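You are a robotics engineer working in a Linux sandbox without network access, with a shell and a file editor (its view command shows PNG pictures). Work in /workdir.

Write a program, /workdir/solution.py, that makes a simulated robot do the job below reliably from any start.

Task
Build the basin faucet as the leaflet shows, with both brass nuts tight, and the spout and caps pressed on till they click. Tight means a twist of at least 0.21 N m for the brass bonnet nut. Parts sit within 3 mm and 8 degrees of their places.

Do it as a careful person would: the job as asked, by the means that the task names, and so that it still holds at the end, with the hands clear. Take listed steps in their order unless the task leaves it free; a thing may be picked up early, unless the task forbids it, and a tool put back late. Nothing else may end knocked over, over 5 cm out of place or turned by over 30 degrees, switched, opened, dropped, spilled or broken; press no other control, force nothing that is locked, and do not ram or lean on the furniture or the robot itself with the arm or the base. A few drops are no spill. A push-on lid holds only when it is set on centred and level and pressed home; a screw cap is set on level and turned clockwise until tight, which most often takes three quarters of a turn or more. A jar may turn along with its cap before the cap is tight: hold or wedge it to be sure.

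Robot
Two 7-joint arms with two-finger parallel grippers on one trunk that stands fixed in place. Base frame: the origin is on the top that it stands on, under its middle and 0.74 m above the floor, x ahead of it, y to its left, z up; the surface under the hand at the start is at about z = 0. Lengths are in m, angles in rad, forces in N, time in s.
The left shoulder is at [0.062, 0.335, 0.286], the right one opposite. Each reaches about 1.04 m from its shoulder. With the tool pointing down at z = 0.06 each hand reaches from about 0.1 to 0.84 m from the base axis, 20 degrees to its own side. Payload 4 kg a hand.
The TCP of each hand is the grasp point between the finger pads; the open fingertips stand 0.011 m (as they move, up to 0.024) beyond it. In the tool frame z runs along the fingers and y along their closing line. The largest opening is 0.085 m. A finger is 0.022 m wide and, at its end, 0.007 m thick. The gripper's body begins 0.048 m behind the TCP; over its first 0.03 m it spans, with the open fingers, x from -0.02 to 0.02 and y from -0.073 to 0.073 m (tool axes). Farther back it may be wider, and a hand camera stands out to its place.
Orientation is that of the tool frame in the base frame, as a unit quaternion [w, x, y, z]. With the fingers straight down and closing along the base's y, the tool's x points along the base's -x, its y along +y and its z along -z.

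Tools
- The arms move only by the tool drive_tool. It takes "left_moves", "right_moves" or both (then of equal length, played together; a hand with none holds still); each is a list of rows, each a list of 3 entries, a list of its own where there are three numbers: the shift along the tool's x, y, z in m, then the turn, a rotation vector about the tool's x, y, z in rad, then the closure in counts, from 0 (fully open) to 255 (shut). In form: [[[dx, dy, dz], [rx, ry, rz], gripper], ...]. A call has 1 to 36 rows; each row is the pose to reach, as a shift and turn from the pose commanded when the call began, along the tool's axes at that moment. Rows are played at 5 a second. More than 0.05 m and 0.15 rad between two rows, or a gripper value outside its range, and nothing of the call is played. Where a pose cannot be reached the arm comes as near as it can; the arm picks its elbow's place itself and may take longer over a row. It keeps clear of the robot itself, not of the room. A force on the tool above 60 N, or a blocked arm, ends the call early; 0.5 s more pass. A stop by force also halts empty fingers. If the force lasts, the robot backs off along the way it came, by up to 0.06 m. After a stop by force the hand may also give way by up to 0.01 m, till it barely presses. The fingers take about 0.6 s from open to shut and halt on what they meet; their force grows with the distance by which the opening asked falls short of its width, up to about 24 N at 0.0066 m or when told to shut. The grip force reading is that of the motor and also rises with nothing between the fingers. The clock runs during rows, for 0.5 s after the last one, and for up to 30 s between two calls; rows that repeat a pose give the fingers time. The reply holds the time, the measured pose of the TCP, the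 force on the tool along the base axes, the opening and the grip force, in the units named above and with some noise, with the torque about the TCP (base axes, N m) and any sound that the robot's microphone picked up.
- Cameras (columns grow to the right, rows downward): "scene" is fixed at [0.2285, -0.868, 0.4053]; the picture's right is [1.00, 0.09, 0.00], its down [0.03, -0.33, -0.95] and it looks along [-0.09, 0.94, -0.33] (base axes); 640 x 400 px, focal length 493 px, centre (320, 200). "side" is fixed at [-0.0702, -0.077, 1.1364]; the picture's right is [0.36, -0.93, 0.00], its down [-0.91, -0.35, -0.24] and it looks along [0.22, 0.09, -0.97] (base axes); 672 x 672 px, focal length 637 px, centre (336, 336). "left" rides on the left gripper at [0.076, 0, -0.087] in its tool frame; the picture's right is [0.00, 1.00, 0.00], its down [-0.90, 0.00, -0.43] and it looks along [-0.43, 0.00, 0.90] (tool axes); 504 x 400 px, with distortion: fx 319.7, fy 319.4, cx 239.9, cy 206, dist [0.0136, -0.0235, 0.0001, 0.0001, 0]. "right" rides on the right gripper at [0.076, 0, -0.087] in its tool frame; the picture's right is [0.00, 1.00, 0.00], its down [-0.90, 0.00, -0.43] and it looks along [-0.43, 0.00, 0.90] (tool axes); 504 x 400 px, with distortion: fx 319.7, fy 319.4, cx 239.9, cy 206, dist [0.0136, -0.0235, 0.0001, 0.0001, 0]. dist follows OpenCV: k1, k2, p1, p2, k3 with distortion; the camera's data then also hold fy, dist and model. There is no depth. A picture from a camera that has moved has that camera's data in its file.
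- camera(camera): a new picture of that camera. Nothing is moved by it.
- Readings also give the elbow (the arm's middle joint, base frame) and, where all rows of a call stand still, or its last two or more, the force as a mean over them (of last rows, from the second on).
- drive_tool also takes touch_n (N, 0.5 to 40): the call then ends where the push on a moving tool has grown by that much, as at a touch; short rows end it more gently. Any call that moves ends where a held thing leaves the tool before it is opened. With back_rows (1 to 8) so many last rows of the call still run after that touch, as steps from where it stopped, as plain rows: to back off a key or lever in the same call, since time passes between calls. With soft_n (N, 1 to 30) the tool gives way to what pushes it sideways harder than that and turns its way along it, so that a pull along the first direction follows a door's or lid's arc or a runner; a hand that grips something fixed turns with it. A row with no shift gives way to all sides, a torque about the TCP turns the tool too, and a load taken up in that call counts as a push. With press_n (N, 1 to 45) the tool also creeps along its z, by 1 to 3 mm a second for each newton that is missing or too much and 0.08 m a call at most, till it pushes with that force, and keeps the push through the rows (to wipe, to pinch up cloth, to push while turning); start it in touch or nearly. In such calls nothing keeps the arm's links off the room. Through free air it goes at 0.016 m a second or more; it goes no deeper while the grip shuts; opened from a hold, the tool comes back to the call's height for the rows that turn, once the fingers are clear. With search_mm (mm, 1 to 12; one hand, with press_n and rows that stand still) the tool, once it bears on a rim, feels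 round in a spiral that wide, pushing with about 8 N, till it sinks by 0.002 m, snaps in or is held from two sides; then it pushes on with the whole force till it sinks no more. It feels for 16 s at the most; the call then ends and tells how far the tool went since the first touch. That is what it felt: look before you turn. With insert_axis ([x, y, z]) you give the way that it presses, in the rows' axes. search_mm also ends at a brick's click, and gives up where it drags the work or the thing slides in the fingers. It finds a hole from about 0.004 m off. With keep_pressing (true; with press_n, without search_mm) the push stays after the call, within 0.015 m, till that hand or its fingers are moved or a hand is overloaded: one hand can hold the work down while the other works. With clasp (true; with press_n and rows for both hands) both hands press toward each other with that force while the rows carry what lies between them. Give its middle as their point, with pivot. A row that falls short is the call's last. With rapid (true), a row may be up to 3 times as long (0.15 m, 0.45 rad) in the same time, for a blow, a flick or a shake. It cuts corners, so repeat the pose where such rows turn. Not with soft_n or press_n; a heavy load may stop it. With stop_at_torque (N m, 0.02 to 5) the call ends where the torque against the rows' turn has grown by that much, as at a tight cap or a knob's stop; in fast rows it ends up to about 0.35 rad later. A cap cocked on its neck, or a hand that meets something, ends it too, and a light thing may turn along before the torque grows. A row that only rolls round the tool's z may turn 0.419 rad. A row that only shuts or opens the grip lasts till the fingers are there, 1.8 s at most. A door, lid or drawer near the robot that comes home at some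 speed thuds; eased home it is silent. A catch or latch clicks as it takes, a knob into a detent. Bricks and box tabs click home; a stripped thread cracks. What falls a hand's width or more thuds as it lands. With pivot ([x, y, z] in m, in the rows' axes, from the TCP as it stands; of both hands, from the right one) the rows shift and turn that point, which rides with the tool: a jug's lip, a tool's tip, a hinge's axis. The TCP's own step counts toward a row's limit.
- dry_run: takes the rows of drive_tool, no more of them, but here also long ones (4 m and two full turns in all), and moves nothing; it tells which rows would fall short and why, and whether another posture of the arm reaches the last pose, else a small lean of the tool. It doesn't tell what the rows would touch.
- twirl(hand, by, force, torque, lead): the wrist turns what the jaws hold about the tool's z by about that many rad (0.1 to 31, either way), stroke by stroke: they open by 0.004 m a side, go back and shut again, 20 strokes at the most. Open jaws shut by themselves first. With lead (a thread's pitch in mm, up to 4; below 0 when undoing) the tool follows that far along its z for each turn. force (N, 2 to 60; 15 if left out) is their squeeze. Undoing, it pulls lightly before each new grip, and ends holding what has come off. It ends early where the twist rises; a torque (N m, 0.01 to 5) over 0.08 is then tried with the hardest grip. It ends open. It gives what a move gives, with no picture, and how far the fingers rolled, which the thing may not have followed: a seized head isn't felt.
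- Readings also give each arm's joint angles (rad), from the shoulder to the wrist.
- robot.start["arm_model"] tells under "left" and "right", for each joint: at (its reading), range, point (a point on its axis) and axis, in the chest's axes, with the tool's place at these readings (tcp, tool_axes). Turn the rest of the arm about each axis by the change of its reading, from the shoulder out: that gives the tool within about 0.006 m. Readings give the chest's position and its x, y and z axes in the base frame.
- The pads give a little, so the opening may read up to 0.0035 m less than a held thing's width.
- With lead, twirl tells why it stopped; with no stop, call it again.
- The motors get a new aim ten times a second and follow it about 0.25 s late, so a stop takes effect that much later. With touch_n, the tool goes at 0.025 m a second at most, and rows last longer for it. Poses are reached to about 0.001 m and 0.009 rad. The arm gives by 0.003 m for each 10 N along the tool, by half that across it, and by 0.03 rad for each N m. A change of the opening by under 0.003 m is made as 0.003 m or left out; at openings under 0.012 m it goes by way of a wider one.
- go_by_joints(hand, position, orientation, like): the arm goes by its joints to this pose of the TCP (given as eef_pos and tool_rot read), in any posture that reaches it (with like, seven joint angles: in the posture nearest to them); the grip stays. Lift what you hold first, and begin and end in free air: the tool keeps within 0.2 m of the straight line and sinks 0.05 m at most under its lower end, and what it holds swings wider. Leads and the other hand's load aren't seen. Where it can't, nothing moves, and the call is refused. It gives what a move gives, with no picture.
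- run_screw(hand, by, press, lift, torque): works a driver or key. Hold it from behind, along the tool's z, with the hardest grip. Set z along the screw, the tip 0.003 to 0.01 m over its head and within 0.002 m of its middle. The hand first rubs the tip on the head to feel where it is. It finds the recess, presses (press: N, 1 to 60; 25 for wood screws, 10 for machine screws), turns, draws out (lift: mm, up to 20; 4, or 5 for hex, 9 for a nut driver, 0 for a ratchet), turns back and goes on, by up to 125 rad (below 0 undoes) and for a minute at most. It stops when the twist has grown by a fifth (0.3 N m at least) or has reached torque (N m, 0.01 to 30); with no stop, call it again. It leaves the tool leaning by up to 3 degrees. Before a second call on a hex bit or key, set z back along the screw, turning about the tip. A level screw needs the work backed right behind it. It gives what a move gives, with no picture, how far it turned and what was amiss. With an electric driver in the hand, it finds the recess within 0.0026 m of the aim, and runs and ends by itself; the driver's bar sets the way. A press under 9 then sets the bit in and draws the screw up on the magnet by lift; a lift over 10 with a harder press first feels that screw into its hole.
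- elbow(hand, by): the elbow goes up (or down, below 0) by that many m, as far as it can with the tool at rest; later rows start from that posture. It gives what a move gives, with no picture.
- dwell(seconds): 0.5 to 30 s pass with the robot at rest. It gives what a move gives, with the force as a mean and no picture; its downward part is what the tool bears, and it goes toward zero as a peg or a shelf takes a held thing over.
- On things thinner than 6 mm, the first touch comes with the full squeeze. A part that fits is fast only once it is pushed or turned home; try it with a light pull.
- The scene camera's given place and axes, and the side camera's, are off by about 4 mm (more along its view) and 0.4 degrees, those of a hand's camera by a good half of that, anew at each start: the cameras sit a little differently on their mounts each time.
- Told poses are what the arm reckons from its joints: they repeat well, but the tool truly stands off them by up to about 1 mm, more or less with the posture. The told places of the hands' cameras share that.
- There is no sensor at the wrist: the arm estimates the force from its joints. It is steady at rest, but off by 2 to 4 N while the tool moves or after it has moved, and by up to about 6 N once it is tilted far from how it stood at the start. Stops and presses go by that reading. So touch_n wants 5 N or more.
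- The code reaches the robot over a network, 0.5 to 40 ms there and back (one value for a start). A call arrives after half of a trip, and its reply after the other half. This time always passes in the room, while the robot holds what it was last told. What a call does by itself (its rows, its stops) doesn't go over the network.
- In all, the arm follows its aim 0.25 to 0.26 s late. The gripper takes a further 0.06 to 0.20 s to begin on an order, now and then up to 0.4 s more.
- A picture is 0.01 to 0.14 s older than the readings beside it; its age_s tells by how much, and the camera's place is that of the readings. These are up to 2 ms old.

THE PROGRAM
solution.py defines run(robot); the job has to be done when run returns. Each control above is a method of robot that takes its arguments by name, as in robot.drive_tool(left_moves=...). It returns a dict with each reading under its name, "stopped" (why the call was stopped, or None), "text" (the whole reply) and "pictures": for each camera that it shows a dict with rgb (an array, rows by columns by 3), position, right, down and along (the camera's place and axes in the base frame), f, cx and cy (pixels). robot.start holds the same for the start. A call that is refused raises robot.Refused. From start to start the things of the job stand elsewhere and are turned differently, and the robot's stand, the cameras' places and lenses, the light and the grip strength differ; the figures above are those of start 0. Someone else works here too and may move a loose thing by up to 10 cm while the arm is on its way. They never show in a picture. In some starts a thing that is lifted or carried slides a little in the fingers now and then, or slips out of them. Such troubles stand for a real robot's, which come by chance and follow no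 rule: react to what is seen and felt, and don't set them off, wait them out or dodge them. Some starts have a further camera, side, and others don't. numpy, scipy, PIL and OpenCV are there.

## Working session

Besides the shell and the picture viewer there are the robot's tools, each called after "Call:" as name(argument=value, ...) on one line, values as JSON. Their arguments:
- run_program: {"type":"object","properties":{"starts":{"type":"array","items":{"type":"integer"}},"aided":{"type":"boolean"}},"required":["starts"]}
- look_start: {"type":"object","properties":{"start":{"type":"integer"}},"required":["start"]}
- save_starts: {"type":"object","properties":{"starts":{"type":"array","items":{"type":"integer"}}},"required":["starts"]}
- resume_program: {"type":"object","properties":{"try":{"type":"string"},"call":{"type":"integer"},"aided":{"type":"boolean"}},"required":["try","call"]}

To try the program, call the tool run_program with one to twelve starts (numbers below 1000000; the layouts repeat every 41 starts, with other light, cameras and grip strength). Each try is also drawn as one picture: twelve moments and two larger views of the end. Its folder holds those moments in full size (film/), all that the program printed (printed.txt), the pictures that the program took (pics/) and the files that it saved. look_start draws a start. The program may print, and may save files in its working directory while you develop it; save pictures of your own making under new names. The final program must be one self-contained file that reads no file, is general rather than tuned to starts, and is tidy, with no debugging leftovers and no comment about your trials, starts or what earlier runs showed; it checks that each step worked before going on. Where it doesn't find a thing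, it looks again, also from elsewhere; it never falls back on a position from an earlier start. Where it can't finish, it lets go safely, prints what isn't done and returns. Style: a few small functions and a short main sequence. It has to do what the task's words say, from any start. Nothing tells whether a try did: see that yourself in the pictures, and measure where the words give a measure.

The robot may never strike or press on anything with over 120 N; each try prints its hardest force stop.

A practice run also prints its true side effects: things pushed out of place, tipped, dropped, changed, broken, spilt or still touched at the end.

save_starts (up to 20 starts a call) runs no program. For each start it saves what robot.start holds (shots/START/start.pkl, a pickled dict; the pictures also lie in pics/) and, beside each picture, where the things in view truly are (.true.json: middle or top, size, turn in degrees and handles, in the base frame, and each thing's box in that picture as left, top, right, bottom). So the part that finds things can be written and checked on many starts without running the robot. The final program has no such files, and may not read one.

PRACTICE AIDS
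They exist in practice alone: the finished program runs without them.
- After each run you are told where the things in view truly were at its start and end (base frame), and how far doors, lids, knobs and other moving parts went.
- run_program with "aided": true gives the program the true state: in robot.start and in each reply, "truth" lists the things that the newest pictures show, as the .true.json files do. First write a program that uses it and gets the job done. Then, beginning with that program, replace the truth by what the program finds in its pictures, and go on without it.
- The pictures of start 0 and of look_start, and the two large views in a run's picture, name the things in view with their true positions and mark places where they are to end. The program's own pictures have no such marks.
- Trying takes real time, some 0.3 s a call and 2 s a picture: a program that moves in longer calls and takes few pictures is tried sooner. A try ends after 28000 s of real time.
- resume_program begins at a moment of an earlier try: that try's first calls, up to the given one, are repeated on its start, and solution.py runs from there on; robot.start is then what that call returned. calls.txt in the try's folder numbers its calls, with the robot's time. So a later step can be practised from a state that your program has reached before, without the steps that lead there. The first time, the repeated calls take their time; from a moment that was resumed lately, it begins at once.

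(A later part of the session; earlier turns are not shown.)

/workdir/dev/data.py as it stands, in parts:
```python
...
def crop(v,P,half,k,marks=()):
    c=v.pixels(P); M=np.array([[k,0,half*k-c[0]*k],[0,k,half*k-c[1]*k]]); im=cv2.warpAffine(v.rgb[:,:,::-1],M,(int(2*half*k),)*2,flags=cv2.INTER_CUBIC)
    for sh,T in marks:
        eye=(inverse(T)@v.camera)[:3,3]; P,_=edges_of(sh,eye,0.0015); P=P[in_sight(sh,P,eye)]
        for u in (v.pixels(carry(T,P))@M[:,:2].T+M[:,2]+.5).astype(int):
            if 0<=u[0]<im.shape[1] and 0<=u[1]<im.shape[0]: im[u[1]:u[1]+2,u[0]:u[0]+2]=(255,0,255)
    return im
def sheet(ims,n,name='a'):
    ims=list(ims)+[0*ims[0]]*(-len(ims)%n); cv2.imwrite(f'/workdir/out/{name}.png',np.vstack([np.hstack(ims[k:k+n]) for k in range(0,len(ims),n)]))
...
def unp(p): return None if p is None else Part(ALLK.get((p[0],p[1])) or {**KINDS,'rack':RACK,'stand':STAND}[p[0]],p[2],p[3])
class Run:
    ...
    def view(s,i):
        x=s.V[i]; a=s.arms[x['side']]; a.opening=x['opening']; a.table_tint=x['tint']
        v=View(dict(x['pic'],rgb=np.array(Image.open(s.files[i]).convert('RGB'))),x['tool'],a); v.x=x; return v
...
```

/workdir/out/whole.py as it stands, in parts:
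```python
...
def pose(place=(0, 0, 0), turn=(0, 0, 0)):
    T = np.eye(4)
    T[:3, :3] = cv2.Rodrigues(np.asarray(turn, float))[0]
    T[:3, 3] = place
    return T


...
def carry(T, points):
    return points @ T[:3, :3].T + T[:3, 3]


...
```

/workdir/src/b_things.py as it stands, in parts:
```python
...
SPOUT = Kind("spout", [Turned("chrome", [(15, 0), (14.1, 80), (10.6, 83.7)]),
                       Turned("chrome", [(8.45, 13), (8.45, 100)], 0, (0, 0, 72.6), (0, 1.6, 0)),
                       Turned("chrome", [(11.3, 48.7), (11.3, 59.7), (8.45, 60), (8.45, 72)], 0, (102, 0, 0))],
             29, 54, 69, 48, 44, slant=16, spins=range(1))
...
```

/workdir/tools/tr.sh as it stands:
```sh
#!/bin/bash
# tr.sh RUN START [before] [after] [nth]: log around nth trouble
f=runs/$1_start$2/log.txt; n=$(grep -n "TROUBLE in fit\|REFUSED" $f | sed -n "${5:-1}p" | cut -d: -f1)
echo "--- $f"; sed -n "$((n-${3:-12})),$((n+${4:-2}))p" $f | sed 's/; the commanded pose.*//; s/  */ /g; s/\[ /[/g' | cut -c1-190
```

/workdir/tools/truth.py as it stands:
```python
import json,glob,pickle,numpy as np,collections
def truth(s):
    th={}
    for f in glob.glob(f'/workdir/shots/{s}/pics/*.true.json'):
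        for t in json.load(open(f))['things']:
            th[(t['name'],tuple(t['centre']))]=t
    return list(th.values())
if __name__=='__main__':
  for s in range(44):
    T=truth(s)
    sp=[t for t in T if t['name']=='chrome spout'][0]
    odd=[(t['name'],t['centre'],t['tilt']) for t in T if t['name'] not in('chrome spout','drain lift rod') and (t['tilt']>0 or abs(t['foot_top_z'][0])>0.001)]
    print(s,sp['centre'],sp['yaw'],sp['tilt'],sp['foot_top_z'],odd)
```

```bash
cd /workdir && cat dev/data.py; cat dev/x2.py; cat dev/r2.py; cat dev/r3.py; ls dev
```

```text
import sys,pickle,glob,types,time,os
sys.path[:0]=['/workdir/tools']
_src=''.join(open(f).read() for f in sorted(glob.glob('/workdir/src/*.py')))
open('/workdir/out/whole.py','w').write(_src); sys.path.insert(0,'/workdir/out')
from whole import *
import whole
from truth import truth
np.set_printoptions(precision=3,suppress=True,linewidth=220)
KINDS={k.name:k for k,_ in STEPS}
NAMES={'rubber seat':'seat','red valve cartridge':'red cartridge','blue valve cartridge':'blue cartridge','brass bonnet nut':'nut','chrome valve cover':'cover','nylon bushing':'bushing','chrome spout collar':'collar','chrome spout':'spout','cross handle':'handle','red index cap':'red cap','blue index cap':'blue cap','drain lift rod':'rod'}
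STARTS=(44,47,48,49,54,55,57,60,65,68,72,76)
class Bot:
    def __init__(s,start): s.start=start
def survey_data(s,run='016'):
    D=pickle.load(open(f'/workdir/runs/{run}_start{s}/shots.pkl','rb')); st=dict(D['start']); st['pictures']={}
    for x in D['shots']:
        T=pose(st[x['side']+'_eef_pos'],Rotation.from_quat(np.roll(st[x['side']+'_tool_rot'],-1)).as_rotvec())@x['mount']
        st['pictures'][x['side']]=dict(position=T[:3,3],right=T[:3,0],down=T[:3,1],along=T[:3,2])
    arms={k:Arm(Bot(st),k) for k in('left','right')}; views=[]
    for x in D['shots']:
        a=arms[x['side']]; a.opening=x['opening']; views.append(View(x['pic'],x['tool'],a))
    return arms,views
def true_parts(s):
    return [(NAMES[t['name']],pose([*t['centre'][:2],t['foot_top_z'][0]],(0,0,np.radians(t['yaw']))),t) for t in truth(s%41)]
def crop(v,P,half,k,marks=()):
    c=v.pixels(P); M=np.array([[k,0,half*k-c[0]*k],[0,k,half*k-c[1]*k]]); im=cv2.warpAffine(v.rgb[:,:,::-1],M,(int(2*half*k),)*2,flags=cv2.INTER_CUBIC)
    for sh,T in marks:
        eye=(inverse(T)@v.camera)[:3,3]; P,_=edges_of(sh,eye,0.0015); P=P[in_sight(sh,P,eye)]
        for u in (v.pixels(carry(T,P))@M[:,:2].T+M[:,2]+.5).astype(int):
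            if 0<=u[0]<im.shape[1] and 0<=u[1]<im.shape[0]: im[u[1]:u[1]+2,u[0]:u[0]+2]=(255,0,255)
    return im
def sheet(ims,n,name='a'):
    ims=list(ims)+[0*ims[0]]*(-len(ims)%n); cv2.imwrite(f'/workdir/out/{name}.png',np.vstack([np.hstack(ims[k:k+n]) for k in range(0,len(ims),n)]))
def calibrated(s):
    arms,views=survey_data(s); m,body=pickle.load(open(f'/workdir/out/cal{s}.pkl','rb'))
    for k in arms: arms[k].mount=m[k]
    return arms,[v for v in views if v.opening>0.08],body
from PIL import Image
ALLK={(k.name,k.width):k for k in [*KINDS.values(),*BY_THE_SIDE.values(),RACK,STAND]}
def unp(p): return None if p is None else Part(ALLK.get((p[0],p[1])) or {**KINDS,'rack':RACK,'stand':STAND}[p[0]],p[2],p[3])
class Run:
    def __init__(s,name):
        s.dir=glob.glob(f'/workdir/runs/{name}')[0]; s.D=pickle.load(open(s.dir+'/views.pkl','rb')); s.V=s.D['views']; st=dict(s.D['start']); st['pictures']={}
        for side,m in s.D['told'].items():
            T=pose(st[side+'_eef_pos'],Rotation.from_quat(np.roll(st[side+'_tool_rot'],-1)).as_rotvec())@m
            st['pictures'][side]=dict(position=T[:3,3],right=T[:3,0],down=T[:3,1],along=T[:3,2])
        s.arms={k:Arm(Bot(st),k) for k in('left','right')}; s.sv=s.D['surveys']
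        if s.sv:
            s.body=s.sv[0]['body']
            for k,a in s.arms.items(): a.mount=s.sv[0]['mounts'][k]
        s.fitted=[unp(p) for p in s.D['fitted']]
        s.files=sorted(glob.glob(s.dir+'/pics/*.png'),key=lambda f:int(os.path.basename(f).split('_')[0])); s.files=[f for f in s.files if not os.path.basename(f).startswith('000_')]
    def view(s,i):
        x=s.V[i]; a=s.arms[x['side']]; a.opening=x['opening']; a.table_tint=x['tint']
        v=View(dict(x['pic'],rgb=np.array(Image.open(s.files[i]).convert('RGB'))),x['tool'],a); v.x=x; return v
    def truth(s,i,name): return [t for t in s.V[i]['truth'] or [] if NAMES.get(t['name'])==name]
def ba_run(name):
    R=Run(name); M=pickle.load(open('/workdir/out/ba.pkl','rb'))[1]
    for k,a in R.arms.items(): a.mount=M.get((name,k),a.mount)
    return R
def tpose(t): return pose([*t['centre'][:2],t['foot_top_z'][0]],(0,0,np.radians(t['yaw'])))
def bench_of(R,k,nfit,angles=None):
    B=Bench.__new__(Bench); B.arms=list(R.arms.values()); sv=R.sv[k]; B.body=sv['body']; B.loose=[unp(p) for p in sv['loose']]; B.fitted=R.fitted[:nfit]; B.other_things=sv['other'].astype(np.float32); B.surveys=1
    return B
def put(arm,tool): arm.tool=arm.aim=tool; arm.angles=arm.posture(tool)


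def run(robot):
    np.set_printoptions(precision=1, suppress=True, linewidth=200)
    import pickle
    arms = {s: Arm(robot, s) for s in ('left', 'right')}; out = open('log.txt', 'w'); pics = []
    def seats(r): return [t for t in r['truth'] if t['name'] == 'rubber seat']
    c = min((np.array(t['centre']) for t in seats(robot.start)), key=lambda c: abs(np.linalg.norm(c[:2] - (.062, .335)) - .4))
    arm = arms['left']; D = pose(turn=np.pi * Y)
    def see():
        arm.call(robot.dwell, arm.aim, seconds=.5); r = robot.camera(camera='left'); pics.append(r['pictures']['left']['rgb'])
        return min(seats(r), key=lambda t: np.linalg.norm(t['centre'] - arm.tool[:3, 3]))
    def rel(t): return '%s t%2d o%.1f' % ((np.array(t['centre']) - arm.tool[:3, 3]) * 1e3 - (0, 0, 4 - tips - 24.3), t['tilt'], arm.opening * 1e3)
    arm.reach(shifted(pose(c), .3 * Z) @ D); arm.set_fingers(.033)
    for tips, sq in itertools.product((4.5, 3.2, 1.8), (18.7, 18.3, 17.2, 14, 0)):
        T = pose((*c[:2], (tips + 24.3) * MM)) @ D; arm.reach(shifted(T, .03 * Z)); arm.reach(T, step=.005)
        arm.set_fingers(sq * MM); a = rel(see())
        arm.move(shifted(T, .08 * Z), step=.01); arm.move(shifted(T, (.05, 0, .1))); arm.move(shifted(T, .03 * Z)); arm.stay(15); b = rel(see())
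        arm.move(shifted(T, .001 * Z), step=.005); arm.set_fingers(.033); arm.move(shifted(T, .03 * Z), step=.01); c = np.array(see()['centre']); pics.pop()
        print(tips, sq, '|', a, '|', b, file=out, flush=True)
    cv2.imwrite('sheet.png', np.vstack([np.hstack([p[160:290, 190:290, ::-1] for p in pics[k:k + 10]]) for k in range(0, 30, 10)]))
from data import *
import re
run=sys.argv[1]
for d in sorted(glob.glob(f'/workdir/runs/{run}_start*')):
    R=Run(os.path.basename(d)); tb=np.round(R.body[:2,3]*200)/200; L=open(d+'/log.txt').read().split('\n')
    print(d[-3:],'body err',((R.body[:2,3]-tb)*1e3).round(1),end=' ')
    for i,x in enumerate(R.V):
        if x['step']<2 and x['stack'][-1]=='check':
            t=min(R.truth(i,'seat'),key=lambda t:np.linalg.norm(t['centre']-unp(x['part']).pose[:3,3])); goal=unp(x['part']).pose[:2,3]-R.body[:2,3]+tb
            y=R.V[i-1]; u=min(R.truth(i-1,'seat'),key=lambda t:np.linalg.norm(t['centre'][:2]-goal)); f=unp(y['felt']); T=y['tool']@f.pose
            print('| %s sl %2.0f o %.1f low: off %s z %.0f tilt %d est tilt %.0f -> %d'%(x['side'][0],np.degrees(angle_between(y['tool'][:3,2],-Z)),y['opening']*1e3,np.rint((u['centre'][:2]-goal)*1e3).astype(int),u['centre'][2]*1e3,u['tilt'],np.degrees(angle_between(T[:3,2],Z)),t['tilt']),end=' ')
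    print()
from data import *
run=sys.argv[1]; rows=[]
for d in sorted(glob.glob(f'/workdir/runs/{run}_start*')):
    R=Run(os.path.basename(d)); tb=np.r_[np.round(R.body[:2,3]*200)/200,0]; TB=pose(tb,np.round(bearing(R.body[:3,0])/(np.pi/2))*np.pi/2*Z); first=False
    for i,x in enumerate(R.V):
        if x['step']<2 and x.get('felt') and x['stack'][-1] in('grasp','line_up'):
            f=unp(x['felt']); T=x['tool']@f.pose; c=carry(T,.004*Z); t=min(R.truth(i,'seat'),key=lambda t:np.linalg.norm(t['centre']-c))
            ex=unit(x['tool'][:3,0]*(1,1,0)); F=np.array([ex,np.cross(ex,Z),Z]); e=F@(c-t['centre'])*1e3
            if x['stack'][-1]=='grasp': first=True; print('\n'+d[-3:],x['side'][0],'sl %2.0f'%np.degrees(angle_between(x['tool'][:3,2],-Z)),'grasp',e.round(1),'t',t['tilt'],end=' '); continue
            if not first: continue
            s=np.array([*STEPS[x['step']][1],56])*MM; b=F@(carry(x['body'],s)-carry(TB,s))*1e3
            if R.V[i+1]['stack'][-1]=='set_on': first=False; print('lineup seat',e.round(1),'t',t['tilt'],'valve',b.round(1),'rel',(e-b).round(1),end=''); rows.append([*e,*b,*(e-b)])
print(); print(np.mean(rows,0).round(2)); print(np.std(rows,0).round(2))
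ba.py
ba2.py
data.py
e1.py
e2.py
e3.py
e4.py
e5.py
e6.py
e7.py
e8.py
fitdim.py
lib0.py
lib1.py
logwrap.py
m1.py
m2.py
m3.py
m4.py
m5.py
measure.py
o1.py
o2.py
o3.py
o4.py
o5.py
p1.py
p10.py
p11.py
p2.py
p3.py
p4.py
p5.py
p6.py
p7.py
p8.py
p9.py
q1.py
q2.py
q3.py
q4.py
q5.py
q6.py
q7.py
r1.py
r2.py
r3.py
r4.py
r5.py
stub.py
x1.py
x2.py
```

```bash
cd /workdir && for s in 105 109 110 111; do echo "== $s"; grep -n "TROUBLE in fit\|=====" runs/019_start$s/log.txt | cut -c1-110 | tail -14; done; tools/tr.sh 019 110 16 1 1
```

```text
== 105
66:  89  163.7 fit =========== 0 seat (0, -80)
100: 119  228.2 fit =========== 1 seat (0, 80)
139: 154  262.1 fit =========== 2 red cartridge (0, -80)
145: 156  268.8  TROUBLE in fit the right hand stopped short
== 109
104: 121  213.9 fit =========== 1 seat (0, 80)
143: 156  247.8 fit =========== 2 red cartridge (0, -80)
199: 206  317.7 fit =========== 3 blue cartridge (0, 80)
263: 262  393.5 fit =========== 4 nut (0, -80)
321: 313  550.4 fit =========== 5 nut (0, 80)
364: 350  697.8 fit =========== 6 cover (0, -80)
402: 383  736.2 fit =========== 7 cover (0, 80)
419: 395  753.5  TROUBLE in fit the fingers don't hold the cover
471: 459  829.3 fit =========== 7 cover (0, 80)
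503: 486  884.2 fit =========== 8 bushing (0, 0)
540: 518  929.9 fit =========== 9 collar (0, 0)
578: 551  963.3 fit =========== 10 spout (0, 0)
643: 616 1068.7 fit =========== 11 handle (0, -80)
647: 616 1068.7  TROUBLE in fit the left hand stopped short
== 110
134: 147  254.4  TROUBLE in fit the seat can't be reached
186: 206  325.4 fit =========== 1 seat (0, 80)
190: 206  325.4  TROUBLE in fit the seat can't be reached
243: 266  425.9 fit =========== 1 seat (0, 80)
291: 302  483.9 fit =========== 2 red cartridge (0, -80)
306: 307  489.9  TROUBLE in fit the red cartridge is no longer where it was
357: 366  559.6 fit =========== 2 red cartridge (0, -80)
443: 443  727.2  TROUBLE in fit the red cartridge doesn't go on
509: 516  814.3 fit =========== 2 red cartridge (0, -80)
599: 596  987.2  TROUBLE in fit the red cartridge doesn't go on
665: 669 1076.8 fit =========== 2 red cartridge (0, -80)
751: 746 1247.2  TROUBLE in fit the red cartridge doesn't go on
817: 819 1335.2 fit =========== 2 red cartridge (0, -80)
903: 896 1513.5  TROUBLE in fit the red cartridge doesn't go on
== 111
304: 298  536.4 fit =========== 5 nut (0, 80)
363: 350  711.3 fit =========== 6 cover (0, -80)
401: 383  750.1 fit =========== 7 cover (0, 80)
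441: 418  798.5 fit =========== 8 bushing (0, 0)
480: 452  838.1 fit =========== 9 collar (0, 0)
498: 465  861.1  TROUBLE in fit the collar slipped
551: 531  938.6 fit =========== 9 collar (0, 0)
569: 544  975.0  TROUBLE in fit the left arm has no free way
624: 610 1057.7 fit =========== 9 collar (0, 0)
642: 623 1095.0  TROUBLE in fit the left arm has no free way
697: 689 1175.9 fit =========== 9 collar (0, 0)
708: 695 1202.5  TROUBLE in fit the collar can't be reached
752: 754 1276.5 fit =========== 9 collar (0, 0)
756: 754 1276.5  TROUBLE in fit the collar can't be reached
--- runs/019_start110/log.txt
 135 245.0 . drive l 1 [-0.2 0. 0.2] -> [303.1 -60.7 87.2] F [1.1 -1. -1.6] o 18.4 
 137 246.0 feel_load= v30 [-0.3 -0.2 28.6] [-0.3 -0.1] true-est [2.6 -2.4 2.1] yaw 131.0/-15 tilt 6/0 cpu 0.1
 137 246.0 body_in= v30 [-0.1 0.2 0.2] 0.29 cpu 0.1
 138 247.0 . drive l 1 [0.1 -0. -0.1] -> [303.1 -60.7 87.2] F [1.1 -1. -1.6] o 18.4 
 139 247.9 . drive l 2 [0. 0. 6.] {'touch_n': 6} -> [303.2 -60.9 80.9] F [2. -0.2 -0.7] o 18.4 
 141 248.9 feel_load= v31 [-0.3 -0.2 28.6] [-0.3 -0.1] true-est [2.3 -1.8 2.1] yaw 131.0/-15 tilt 6/0 cpu 0.1
 141 248.9 let_go 
 142 250.0 . drive l 1 [0. 0. -0.] -> [303.3 -61. 81.1] F [2. -0.3 -0.7] o 30.1 
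 143 251.0 . drive l 2 [0. 0. -0.] -> [303.3 -61. 81.1] F [2. -0.2 -0.6] o 30.1 
 144 252.4 . drive l 4 [-0. 0. -30.] -> [303.1 -60.5 111.8] F [-0.3 0.4 -1.9] o 30.1 
 145 253.4 . drive l 2 [0. 0. -60.] -> [303.2 -60.9 171.4] F [-1.5 -1.8 -3.2] o 30.1 
 147 254.4 check= v32 true-est [2.2 -1.6 5.5] yaw -168.0/-15 tilt 90/0 cpu 0.1
 147 254.4 fit =========== 1 seat (0, 80)
 147 254.4 take 
 147 254.4 TROUBLE in choose_way the seat can't be reached
 147 254.4 TROUBLE in take the seat can't be reached
 147 254.4 TROUBLE in fit the seat can't be reached
 147 254.4 free_hands 
```

```bash
cd /workdir && sed -n '/=========== 0/,/=========== 1/p' runs/019_start106/log.txt | sed 's/; the commanded pose.*//; s/  */ /g; s/\[ /[/g' | cut -c1-170 | head -70
```

```text
 86 154.6 fit =========== 0 seat (0, -80)
 86 154.6 take 
 86 154.6 choose_way= right slant 0 goal [305.4 140.4 52.7] cpu 0.2
 87 184.6 . go_by l -> [497. 262.9 924.4] F [-3. -1.3 -1. ] o 85.3 miss 0.6 dq 0.03
 88 187.5 . go_by r -> [422.5 81.5 118.7] F [0.8 0.2 0.2] o 85.3 miss 0.9 dq 0.03
 89 188.8 . drive r 1 [0. 0. 0.] -> [423.5 80.6 118.8] F [0.9 -0.8 1.3] o 32.8 
 90 189.7 . drive r 2 [0. 0. 0.] -> [423.6 80.6 118.9] F [0.9 -0.8 1.1] o 32.8 
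 92 190.7 sighted seat [423. 81.2 0. ] 0.82
 92 190.7 review= v21 [423. 81.2 0. ] true-est [-0. -0.2 0. ] yaw 100.0/0 tilt 0/0 cpu 0.0
 92 190.7 grasp 
 93 191.8 . drive r 2 [-0.2 -0.2 55. ] -> [423.3 81.4 63.4] F [-0.1 -0.5 0.4] o 32.8 
 94 193.9 . drive r 8 [0. 0. 35.] {'touch_n': 8} -> [422.9 80.8 28.4] F [-0.5 -1.4 0.6] o 32.8 
 95 194.8 . drive r 1 [0. 0. 0.] -> [422.9 80.9 28.6] F [-0.6 -1.1 1.3] o 18.5 
 96 195.7 . drive r 2 [0. 0. 0.] -> [422.9 80.9 28.6] F [-0.5 -1.2 1.1] o 18.5 
 98 196.7 feel_load= v22 [-0.1 -0. 28.8] [0.3 -0.1] true-est [0. -0.2 -0.1] yaw 100.0/-1 tilt 0/0 cpu 0.1
 99 198.2 . drive r 4 [0. 0. -40.] -> [422.9 80.9 69.5] F [0.1 -1.4 -0.8] o 18.5 
 99 198.2 set_on 
 99 198.2 line_up 
 100 199.1 . drive r 2 [0. 0. -30.] -> [423.2 81.3 98.7] F [0.9 -0.6 -0.2] o 18.5 
 101 200.5 . go_by r -> [305.4 140.7 93.3] F [-0.5 0.6 -0.5] o 18.5 miss 0.5 dq 0.01
 103 201.5 feel_load= v23 [-0.1 -0. 28.8] [0.3 -0.1] true-est [-0. 0.1 -0.1] yaw 116.0/15 tilt 0/0 cpu 0.1
 103 201.5 body_in= v23 [-0.3 -0.1 0. ] 0.01 cpu 0.0
 104 202.6 . drive r 2 [-0.4 -0.2 5.9] -> [305.2 139.9 87.2] F [0.4 -0.8 1.1] o 18.5 
 106 203.6 feel_load= v24 [-0.1 -0. 28.8] [0.3 -0.1] true-est [0.3 -0.6 0.2] yaw 116.0/15 tilt 0/0 cpu 0.1
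 106 203.6 body_in= v24 [-0.3 0. -0. ] 0.03 cpu 0.0
 107 204.5 . drive r 1 [0.2 -0. 0. ] -> [305.3 140. 87.5] F [0.5 -1. 1.1] o 18.5 
 108 205.6 . drive r 3 [-0. 0. 6.] {'touch_n': 6} -> [305.4 140.3 81.3] F [-0.9 -0.6 0.2] o 18.5 
 110 206.6 feel_load= v25 [-0.1 -0. 28.8] [0.3 -0.1] true-est [0.3 -0.9 0. ] yaw 116.0/15 tilt 0/0 cpu 0.1
 110 206.6 let_go 
 111 207.7 . drive r 1 [-0. 0. 0.] -> [305.5 140.4 81.5] F [1.5 -0.1 0.2] o 29.9 
 112 208.6 . drive r 2 [-0. 0. 0.] -> [305.4 140.3 81.4] F [1.5 -0.2 0.3] o 29.9 
 113 209.9 . drive r 4 [-0. 0. -30.] -> [305.3 140.9 112.6] F [0.7 0.6 -0.6] o 29.9 
 114 211.0 . drive r 3 [-0. -0. -60.] -> [305.6 139.8 172.2] F [0.7 1.1 -0.2] o 29.9 
 116 212.0 check= v26 true-est [-0.4 -1.4 2.3] yaw 107.0/15 tilt 18/0 cpu 0.1
 116 212.0 fit =========== 1 seat (0, 80)
```

```bash
cd /workdir && grep -h "seat \[" runs/019_start110/log.txt | grep -v "sighted" | cut -c1-120; tools/tr.sh 019 110 14 1 3; tools/tr.sh 019 109 17 1 1; tools/tr.sh 019 111 18 1 1; tools/tr.sh 019 111 18 1 2
```

```text
      seat [ 537.9 -797.4    0. ] 0.17 true-est [-173.9 1015.4    0. ] yaw 176.0/0 tilt 0/0
      seat [493.7 261.5   0. ] 0.50 true-est [ 0.3 -0.5  0. ] yaw 141.0/0 tilt 0/0
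      seat [ 522.1 -797.6    0. ] 0.17 true-est [-216.1  735.6   35. ] yaw -168.0/0 tilt 90/0
      seat [362.9 218.1   0. ] 0.42 true-est [ 1.1 -0.1  0. ] yaw 176.0/0 tilt 0/0
--- runs/019_start110/log.txt
 302 483.9 take 
 302 483.9 choose_way= left slant 0 goal [303.8 -60.4 37.5] cpu 0.1
 303 487.0 . go_by l -> [431.6 -102.4 150.1] F [1.1 -0.8 -0.8] o 30.1 miss 0.4 dq 0.01
 304 487.9 . drive l 1 [0. 0. 0.] -> [431.6 -102.5 150.2] F [1.1 -0.9 -0.9] o 22.0 
 305 488.8 . drive l 2 [0. 0. 0.] -> [431.5 -102.5 150.2] F [1.1 -0.9 -0.8] o 22.0 
 307 489.9 sighted red cartridge [430.8 -102.8 0. ] 0.10
 307 489.9 sighted red cartridge [429.4 -31.1 0. ] 0.04
 307 489.9 sighted red cartridge [431.1 -102.9 0. ] 0.11
 307 489.9 sighted red cartridge [403.3 -27. 14.4] 0.05
 307 489.9 sighted red cartridge [446.1 -41.5 21.6] 0.04
 307 489.9 sighted red cartridge [458.5 -103.7 9.5] 0.03
 307 489.9 sighted red cartridge [419.4 -104.6 6. ] 0.04
 307 489.9 TROUBLE in review the red cartridge is no longer where it was
 307 489.9 TROUBLE in take the red cartridge is no longer where it was
 307 489.9 TROUBLE in fit the red cartridge is no longer where it was
 307 489.9 free_hands 
--- runs/019_start109/log.txt
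 383 736.2 fit =========== 7 cover (0, 80)
 383 736.2 take 
 383 736.2 choose_way= right slant 0 goal [430.9 45.1 30.1] cpu 0.3
 384 740.7 . go_by l -> [498.2 261.5 923.5] F [2.7 -1. 0.9] o 53.8 miss 1.2 dq 0.08
 385 744.1 . go_by r -> [648.2 -93.6 126.2] F [1. 1.5 1.7] o 85.0 miss 0.3 dq 0.01
 386 745.2 . drive r 1 [0. -0. 0.] -> [648.3 -93.5 126.3] F [0.5 1.6 1.5] o 56.6 
 387 746.1 . drive r 2 [0. -0. 0.] -> [648.3 -93.5 126.3] F [0.5 1.6 1.5] o 56.6 
 389 747.2 sighted cover [647.6 -93.2 0. ] 0.68
 389 747.2 review= v84 [647.6 -93.2 0. ] true-est [0.4 0.2 0. ] yaw 70.0/0 tilt 0/0 cpu 0.1
 389 747.2 grasp 
 390 748.5 . drive r 2 [-0.6 -0.4 55. ] -> [647.9 -93.1 71.8] F [0.4 0.7 1.4] o 56.6 
 391 750.4 . drive r 7 [0. 0. 35.] {'touch_n': 8} -> [647.8 -93.2 36.5] F [1. 1.8 -0.3] o 56.6 
 392 751.5 . drive r 1 [0. 0. 0.] -> [647.7 -93.2 36.5] F [0.9 1.7 -0.4] o 0.0 
 393 752.4 . drive r 2 [0. 0. 0.] -> [647.7 -93.2 36.5] F [1. 1.8 -0.3] o 0.0 
 395 753.5 TROUBLE in feel_load the fingers don't hold the cover
 395 753.5 TROUBLE in grasp the fingers don't hold the cover
 395 753.5 TROUBLE in take the fingers don't hold the cover
 395 753.5 TROUBLE in fit the fingers don't hold the cover
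 395 753.5 free_hands 
--- runs/019_start111/log.txt
 452 838.1 fit =========== 9 collar (0, 0)
 452 838.1 take 
 452 838.1 choose_way= left slant 40 goal [380. 0. 0.] THEN left slant 0 goal [204.7 -89.9 29.7] cpu 0.4
 453 848.2 . go_by l -> [80.7 -192.1 96.1] F [-2.4 -1. 0.3] o 37.5 miss 0.2 dq 0.06
 454 849.2 . drive l 1 [0. 0. 0.] -> [80.7 -192. 96.1] F [-2.4 -1. 0.2] o 57.7 
 455 850.1 . drive l 2 [0. 0. 0.] -> [80.7 -192. 96.1] F [-2.4 -1. 0.2] o 57.7 
 457 851.1 sighted collar [31. -242.1 0. ] 0.84
 457 851.1 review= v95 [31. -242.1 0. ] true-est [0. 1.1 0. ] yaw -72.0/0 tilt 0/0 cpu 0.1
 457 851.1 grasp 
 458 852.3 . drive l 2 [0.7 -0.1 55.6] -> [54.9 -218. 53.5] F [-1.7 -0.6 0.3] o 57.7 
 459 854.4 . drive l 8 [0. -0. 35.] {'touch_n': 8} -> [39. -233.8 26.7] F [-0.8 -0.5 0.5] o 57.7 
 460 856.0 . drive l 1 [0. 0. 0.] -> [39.3 -233.7 27.2] F [-0.5 -0.4 1.2] o 43.1 
 461 857.0 . drive l 2 [0. 0. 0.] -> [39.3 -233.7 27.2] F [-0.5 -0.4 1.2] o 43.1 
 463 858.0 feel_load= v96 [-10.2 0.3 28.5] [37.6 0.7] true-est [0. 1. 0.4] yaw -71.0/-1 tilt 0/1 cpu 0.1
 464 859.8 . drive l 5 [25.7 0. -30.6] -> [39.5 -233.7 66.9] F [-1. 0. -3.] o 42.3 
 464 859.8 set_down 
 465 861.1 . drive l 9 [154.3 0. -183.9] -> [38.8 -233.8 119.7] F [-0.8 0.4 -0.6] o 0.0 STOP: stopped in row 3 (left hand): the held thing left the tool
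 465 861.1 TROUBLE in set_down the collar slipped
 465 861.1 TROUBLE in fit the collar slipped
 465 861.1 free_hands 
--- runs/019_start111/log.txt
 531 938.6 fit =========== 9 collar (0, 0)
 531 938.6 take 
 531 938.6 choose_way= left slant 48 goal [380. 0. 0.] THEN left slant 0 goal [204.7 -89.9 29.7] cpu 0.3
 532 954.4 . go_by r -> [497. -262.8 924.4] F [-0.9 0.1 -4.3] o 19.6 miss 0.4 dq 0.01
 533 963.3 . go_by l -> [109.4 -191. 86. ] F [-0.3 -1.5 -0.3] o 19.9 miss 0.4 dq 0.01
 534 964.4 . drive l 1 [0. 0. 0.] -> [109.4 -191. 85.9] F [-0.3 -1.4 -0.2] o 58.0 
 535 965.4 . drive l 2 [0. 0. 0.] -> [109.4 -191. 86. ] F [-0.3 -1.4 -0.3] o 58.0 
 537 966.4 sighted collar [72.6 -261.4 0. ] 0.47
 537 966.4 review= v112 [72.6 -261.4 0. ] true-est [0.4 2.4 0. ] yaw 111.0/0 tilt 180/0 cpu 0.1
 537 966.4 grasp 
 538 967.7 . drive l 2 [-0.8 -3.2 54.1] -> [91.5 -227.4 48.7] F [0.1 0.4 -0.5] o 58.0 
 539 969.8 . drive l 8 [0. 0. 35.] {'touch_n': 8} -> [79.1 -250. 26.1] F [-0.7 -0.7 0.1] o 58.0 
 540 971.5 . drive l 1 [0. 0. 0.] -> [79.2 -250. 26.3] F [-0.8 -0.8 0.3] o 43.1 
 541 972.4 . drive l 2 [0. 0. 0.] -> [79.1 -250. 26.3] F [-0.6 -0.8 0.3] o 43.1 
 543 973.4 feel_load= v113 [-15.4 -0. 27.5] [41.9 -1.1] true-est [-0. 0.7 2.6] yaw 111.0/1 tilt 180/2 cpu 0.1
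 544 975.0 . drive l 4 [29.7 0. -26.8] -> [79.4 -249.5 66.1] F [-1.9 -1. -2.8] o 43.1 
 544 975.0 set_down 
 544 975.0 TROUBLE in set_down the left arm has no free way
 544 975.0 TROUBLE in fit the left arm has no free way
 544 975.0 free_hands 
```

```bash
cd /workdir && cat dev/p9.py; cat dev/q1.py; cat dev/stub.py | head -60
```

```text
from data import *
def bench(s,fresh=False):
    arms,views,body=calibrated(s)
    B=Bench.__new__(Bench); B.arms=list(arms.values()); B.body=body; B.loose=[]; B.fitted=[]; B.surveys=0
    if fresh:
        B.look_around=lambda:views; B.survey(); pickle.dump((B.loose,B.other_things),open(f'../out/found{s}.pkl','wb'))
    B.loose,B.other_things=pickle.load(open(f'../out/found{s}.pkl','rb'))
    for p in B.loose: p.kind={**KINDS,'rack':RACK,'stand':STAND}[p.kind.name]
    return B
if __name__=='__main__':
  for s in (map(int,sys.argv[1:]) if sys.argv[1:] else STARTS):
    B=bench(s); body=B.body; out=[]; t0=time.time()
    for kind,spot in STEPS:
        ps=[p for p in B.loose if p.kind is kind]; goal=body@pose(np.array([*spot,kind.release])*MM)
        if not ps: out.append(kind.name+':NONE')
        else:
            p=ps[0]
            try:
                w=choose_way(B,p,goal); sl=np.degrees(angle_between((p.pose@w.grip)[:3,2],-Z))
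                tag='' if not w.then else 'via' if w.goal[2,3]<.01 else f'>{w.goal[:3,3].round(2)}{np.degrees(angle_between(w.then.grip[:3,2],-Z)):.0f}'
                if sl>1 or tag: out.append(f'{kind.name}:{w.arm.side[0]}{sl:.0f}{tag}')
            except Trouble: out.append(f'{kind.name}:FAIL{p.pose[:2,3]}')
            B.loose.remove(p)
        B.fitted.append(Part(kind,body@pose(np.array([*spot,kind.home])*MM)))
    print(s,np.round([time.time()-t0]),*out)
from data import *
R=Run(sys.argv[1]); print(len(R.V),len(R.files),R.files[:2]); ims=[]
for i in map(int,sys.argv[2:]):
    v=R.view(i); x=v.x; marks=[(BODY,x.get('body',R.body))]
    if x.get('felt'): p=unp(x['felt']); marks.append((p.kind.shape,v.tool@p.pose))
    marks.append((pad_marks(v.opening),v.tool))
    ims.append(crop(v,carry(v.tool,np.array([0,0,.035])),110,3,marks)); ims.append(crop(v,carry(v.tool,np.array([0,0,.035])),110,3))
sheet(ims,2)

FULL_OPENING=0.0852
def camera_pose(p): return pose_of_axes(p["position"],p["right"],p["down"],p["along"])
import pickle
SH=[]
def View(picture,tool,arm):
    SH.append(dict(pic=dict(picture),tool=tool,opening=arm.opening,side=arm.side,mount=arm.told_mount))
```

```bash
cd /workdir && grep -h "TROUBLE in fit" runs/019_start10[0-8]/log.txt | cut -c14-80 | sort | uniq -c; n=$(grep -n "collar slipped" runs/019_start100/log.txt | head -1 | cut -d: -f1); sed -n "$((n-14)),$((n))p" runs/019_start100/log.txt | sed 's/; the commanded pose.*//; s/  */ /g; s/\[ /[/g' | cut -c1-170; grep -h "collar \[" runs/019_start100/log.txt runs/019_start111/log.txt| grep -v sighted | cut -c1-130; for k in "red cartridge" nut cover bushing collar; do echo -n "$k: "; cat runs/019_start*/log.txt | awk -v k="$k" '/=====/{on=index($0,k)>0} on&&/go_by/{for(i=1;i<=NF;i++) if($i=="o"&&$(i+1)<45&&$(i+1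)>0) printf "%s ",$(i+1)}' | tr ' ' '\n' | sort -n | uniq -c | sort -rn | head -3 | awk '{printf "%s(%s) ",$2,$1}'; echo; done
```

```text
      1 TROUBLE in fit the collar slipped
      1 TROUBLE in fit the fingers don't hold the collar
      5 TROUBLE in fit the fingers don't hold the seat
      4 TROUBLE in fit the fingers don't hold the spout
      1 TROUBLE in fit the left hand stopped short
      4 TROUBLE in fit the right hand stopped short
      1 TROUBLE in fit the spout doesn't go on
      3 TROUBLE in fit the spout slipped
 431 818.9 . drive r 1 [0. -0. 0.] -> [366.7 -224. 114.7] F [0. 1.3 0.8] o 57.2 
 432 819.8 . drive r 2 [0. -0. 0.] -> [366.7 -224. 114.7] F [0. 1.4 0.8] o 57.2 
 434 820.8 sighted collar [366.6 -224.1 0. ] 0.85
 434 820.8 review= v93 [366.6 -224.1 0. ] true-est [1.4 1.1 0. ] yaw -79.0/0 tilt 0/0 cpu 0.1
 434 820.8 grasp 
 435 821.9 . drive r 2 [0. 0.6 55. ] -> [366.5 -224.4 59.9] F [-0.7 0.6 1.7] o 57.2 
 436 824.0 . drive r 8 [0. 0. 35.] {'touch_n': 8} -> [366.7 -224.3 25. ] F [-0.2 -0.1 1.8] o 57.2 
 437 825.6 . drive r 1 [0. 0. 0.] -> [366.7 -224.3 25. ] F [-0.1 0.1 1.6] o 43.6 
 438 826.5 . drive r 2 [0. 0. 0.] -> [366.7 -224.3 25. ] F [-0.1 0.1 1.6] o 43.6 
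 440 827.5 feel_load= v94 [0.4 -0.1 25.3] [-0.6 -0. ] true-est [0.9 1.3 0.3] yaw -80.0/1 tilt 0/0 cpu 0.1
 441 829.0 . drive r 4 [0. 0. -40.] -> [366.8 -224.1 65. ] F [-0.1 0. -0.3] o 43.6 
 441 829.0 set_on 
 441 829.0 line_up 
 442 830.7 . go_by r -> [398.4 -105. 81.1] F [0.7 -0.6 -0.1] o 0.0 miss 285.5 dq 0.58 STOP: stopped (right hand): the held thing left the tool
 442 830.7 TROUBLE in line_up the collar slipped
      collar [ 366.7 -223.5    0. ] 0.75 true-est [1.3 0.5 0. ] yaw -79.0/0 tilt 0/0
      collar [  31.5 -241.4    0. ] 0.73 true-est [-0.5  0.4  0. ] yaw -72.0/0 tilt 0/0
      collar [  69.2 -260.9    0. ] 0.45 true-est [3.8 1.9 0. ] yaw 111.0/0 tilt 180/0
      collar [  70.  -257.2    0. ] 0.54 true-est [ 3.  -1.8  0. ] yaw 111.0/0 tilt 180/0
      collar [  78.5 -258.     0. ] 0.53 true-est [3.5 2.  0. ] yaw 107.0/0 tilt 180/0
      collar [  78.4 -257.9    0. ] 0.51 true-est [3.6 1.9 0. ] yaw 107.0/0 tilt 180/0
red cartridge: 7.9(22) 19.6(9) 19.9(8) 
nut: 19.9(9) 32.8(8) 31.9(6) 
cover: 42.0(4) 41.2(3) 40.7(3) 
bushing: 25.6(3) 26.1(2) 25.5(2) 
collar: 19.5(12) 19.9(8) 19.6(6) 
```

```bash
cd /workdir/dev && cat fitdim.py; cat > s1.py <<'E'
from data import *
for d in sorted(glob.glob('/workdir/runs/019_start*')):
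    R=Run(os.path.basename(d))
    ii=[(i,x['stack'][-1],x['side'][0]) for i,x in enumerate(R.V) if x['step']==10 and 'survey' not in x['stack']]
    t=[t for x in R.V[:20] for t in x['truth'] or [] if t['name']=='chrome spout'][0]
    print(d[-3:],t['centre'],t.get('size'),t['yaw'],t['tilt'],t['foot_top_z'],ii[:9])
E
python s1.py
```

```text
from data import *
def fitdim(make,p0,sig,items,reaches=(4,3,3,2,2,1.5,1.5,1.2),step=.001):
    """items: list of [views, T, slack(6x6), sight-kwargs]; shared params p; returns p, poses"""
    p=np.array(p0,float); p0=p.copy(); sig=np.array(sig,float); n=len(p); Ts=[it[1] for it in items]; A=np.zeros((len(items),6))
    for reach in reaches:
        N=n+6*len(items); W=np.eye(N); g=-np.r_[(p-p0)/sig,A.ravel()]; res=[]
        for i,(views,T0,slack,kw) in enumerate(items):
            T=nudged(T0,A[i]@slack)
            for v in views:
                eye=v.camera[:3,3]; S=Sight(v,placed(make(p),T),**kw)
                P,Wy=edges_of(placed(make(p),T),eye,step); seen=S.showing(P); P0=P[seen]
                if len(P0)<3: continue
                px=v.pixels(P0); nr=unit(v.pixels(P0+1e-4*Wy[seen])-px)@[[0,1],[-1,0]]
                J=np.zeros((N,len(P0)))
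                for k in range(n):
                    for e in(1e-3,-1e-3):
                        q=p.copy(); q[k]+=e; Q=next(edges_of(placed(make(q),T),eye,step))
                        if len(Q)==len(P): J[k]=((v.pixels(Q[seen])-px)*nr).sum(1)/e*sig[k]; break
                for k in range(6):
                    J[n+6*i+k]=((v.pixels(carry(nudged(T0,(A[i]+np.eye(6)[k]*.01)@slack)@inverse(T),P0))-px)*nr).sum(1)*100
                gaps,w=v.edge_gaps(px,nr,reach); w=w/(1+(gaps/(.35*reach))**2)**2; res.append(gaps[w>.1])
                W+=J*w@J.T; g+=J*w@gaps
        d=np.linalg.solve(W,g); p+=d[:n]*sig; A+=d[n:].reshape(-1,6)
    return p,np.sqrt(np.diag(np.linalg.inv(W))[:n])*sig,[nudged(it[1],a@it[2]) for it,a in zip(items,A)],np.concatenate(res).std()
100 [0.47, -0.105, 0.013] [0.03, 0.132, 0.089] 147.0 90 [-0.004, 0.031] []
101 [0.466, -0.445, 0.019] [0.03, 0.132, 0.089] -12.0 103 [-0.009, 0.048] []
102 [0.166, 0.009, 0.013] [0.03, 0.132, 0.089] -135.0 90 [-0.004, 0.031] [(95, 'inspect', 'r'), (96, 'inspect', 'r'), (97, 'inspect', 'r'), (98, 'inspect', 'r'), (99, 'take', 'l'), (100, 'grasp', 'l'), (101, 'hand_over', 'l'), (102, 'hand_over', 'r'), (103, 'grasp', 'r')]
103 [0.234, -0.45, 0.013] [0.03, 0.132, 0.089] -93.0 90 [-0.004, 0.031] []
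104 [0.184, -0.15, 0.013] [0.03, 0.132, 0.089] -46.0 90 [-0.004, 0.031] [(95, 'inspect', 'l'), (96, 'inspect', 'l'), (97, 'inspect', 'l'), (98, 'inspect', 'l'), (99, 'take', 'l'), (100, 'grasp', 'l'), (101, 'put_away', 'l'), (116, 'inspect', 'l'), (117, 'inspect', 'l')]
105 [0.191, -0.21, 0.013] [0.03, 0.132, 0.089] -97.0 90 [-0.004, 0.031] []
106 [0.499, -0.227, 0.018] [0.03, 0.132, 0.089] 38.0 99 [-0.008, 0.043] []
107 [0.546, -0.407, 0.018] [0.03, 0.132, 0.089] 7.0 90 [-0.001, 0.037] [(95, 'inspect', 'r'), (96, 'inspect', 'r'), (97, 'inspect', 'r'), (98, 'inspect', 'r'), (99, 'take', 'r'), (100, 'grasp', 'r'), (101, 'hand_over', 'r'), (102, 'hand_over', 'l'), (103, 'grasp', 'l')]
108 [0.516, -0.207, 0.02] [0.03, 0.132, 0.089] -94.0 90 [-0.001, 0.042] [(133, 'inspect', 'r'), (134, 'inspect', 'r'), (135, 'inspect', 'r'), (136, 'inspect', 'r'), (137, 'take', 'l'), (138, 'inspect', 'r'), (139, 'inspect', 'r'), (140, 'inspect', 'r'), (141, 'inspect', 'r')]
109 [0.26, 0.165, 0.013] [0.03, 0.132, 0.089] -43.0 90 [-0.004, 0.031] [(118, 'inspect', 'r'), (119, 'inspect', 'r'), (120, 'inspect', 'r'), (121, 'inspect', 'r'), (122, 'take', 'r'), (123, 'grasp', 'r'), (124, 'hand_over', 'r'), (125, 'hand_over', 'l'), (126, 'grasp', 'l')]
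110 [0.175, -0.508, 0.013] [0.03, 0.132, 0.089] -119.0 90 [-0.004, 0.031] []
111 [0.279, -0.323, 0.013] [0.03, 0.132, 0.089] 47.0 90 [-0.004, 0.031] []
```

```bash
cd /workdir/dev && cat > s2.py <<'E'
from data import *
ims=[]
for name,ii in (('019_start102',[95,96,97,98]),('019_start107',[95,96,97,98]),('019_start109',[118,119,120,121])):
    R=Run(name)
    for i in ii:
        v=R.view(i); p=unp(v.x['part']); c=carry(p.pose,np.array([.049,0,.042]))
        ims.append(crop(v,c,115,2,[(SPOUT.shape,p.pose)]))
    print(name,p.pose[:3,3]*1e3,np.degrees(p.pose[2,:3]))
sheet(ims,4)
E
python s2.py
```

```text
019_start102 [233.86   14.526  12.842] [-0.176 57.264  1.911]
019_start107 [ 597.91  -444.815    5.26 ] [ 4.059 56.347  9.557]
019_start109 [253.896 232.517  15.28 ] [-0.601 57.279  1.24 ]
```

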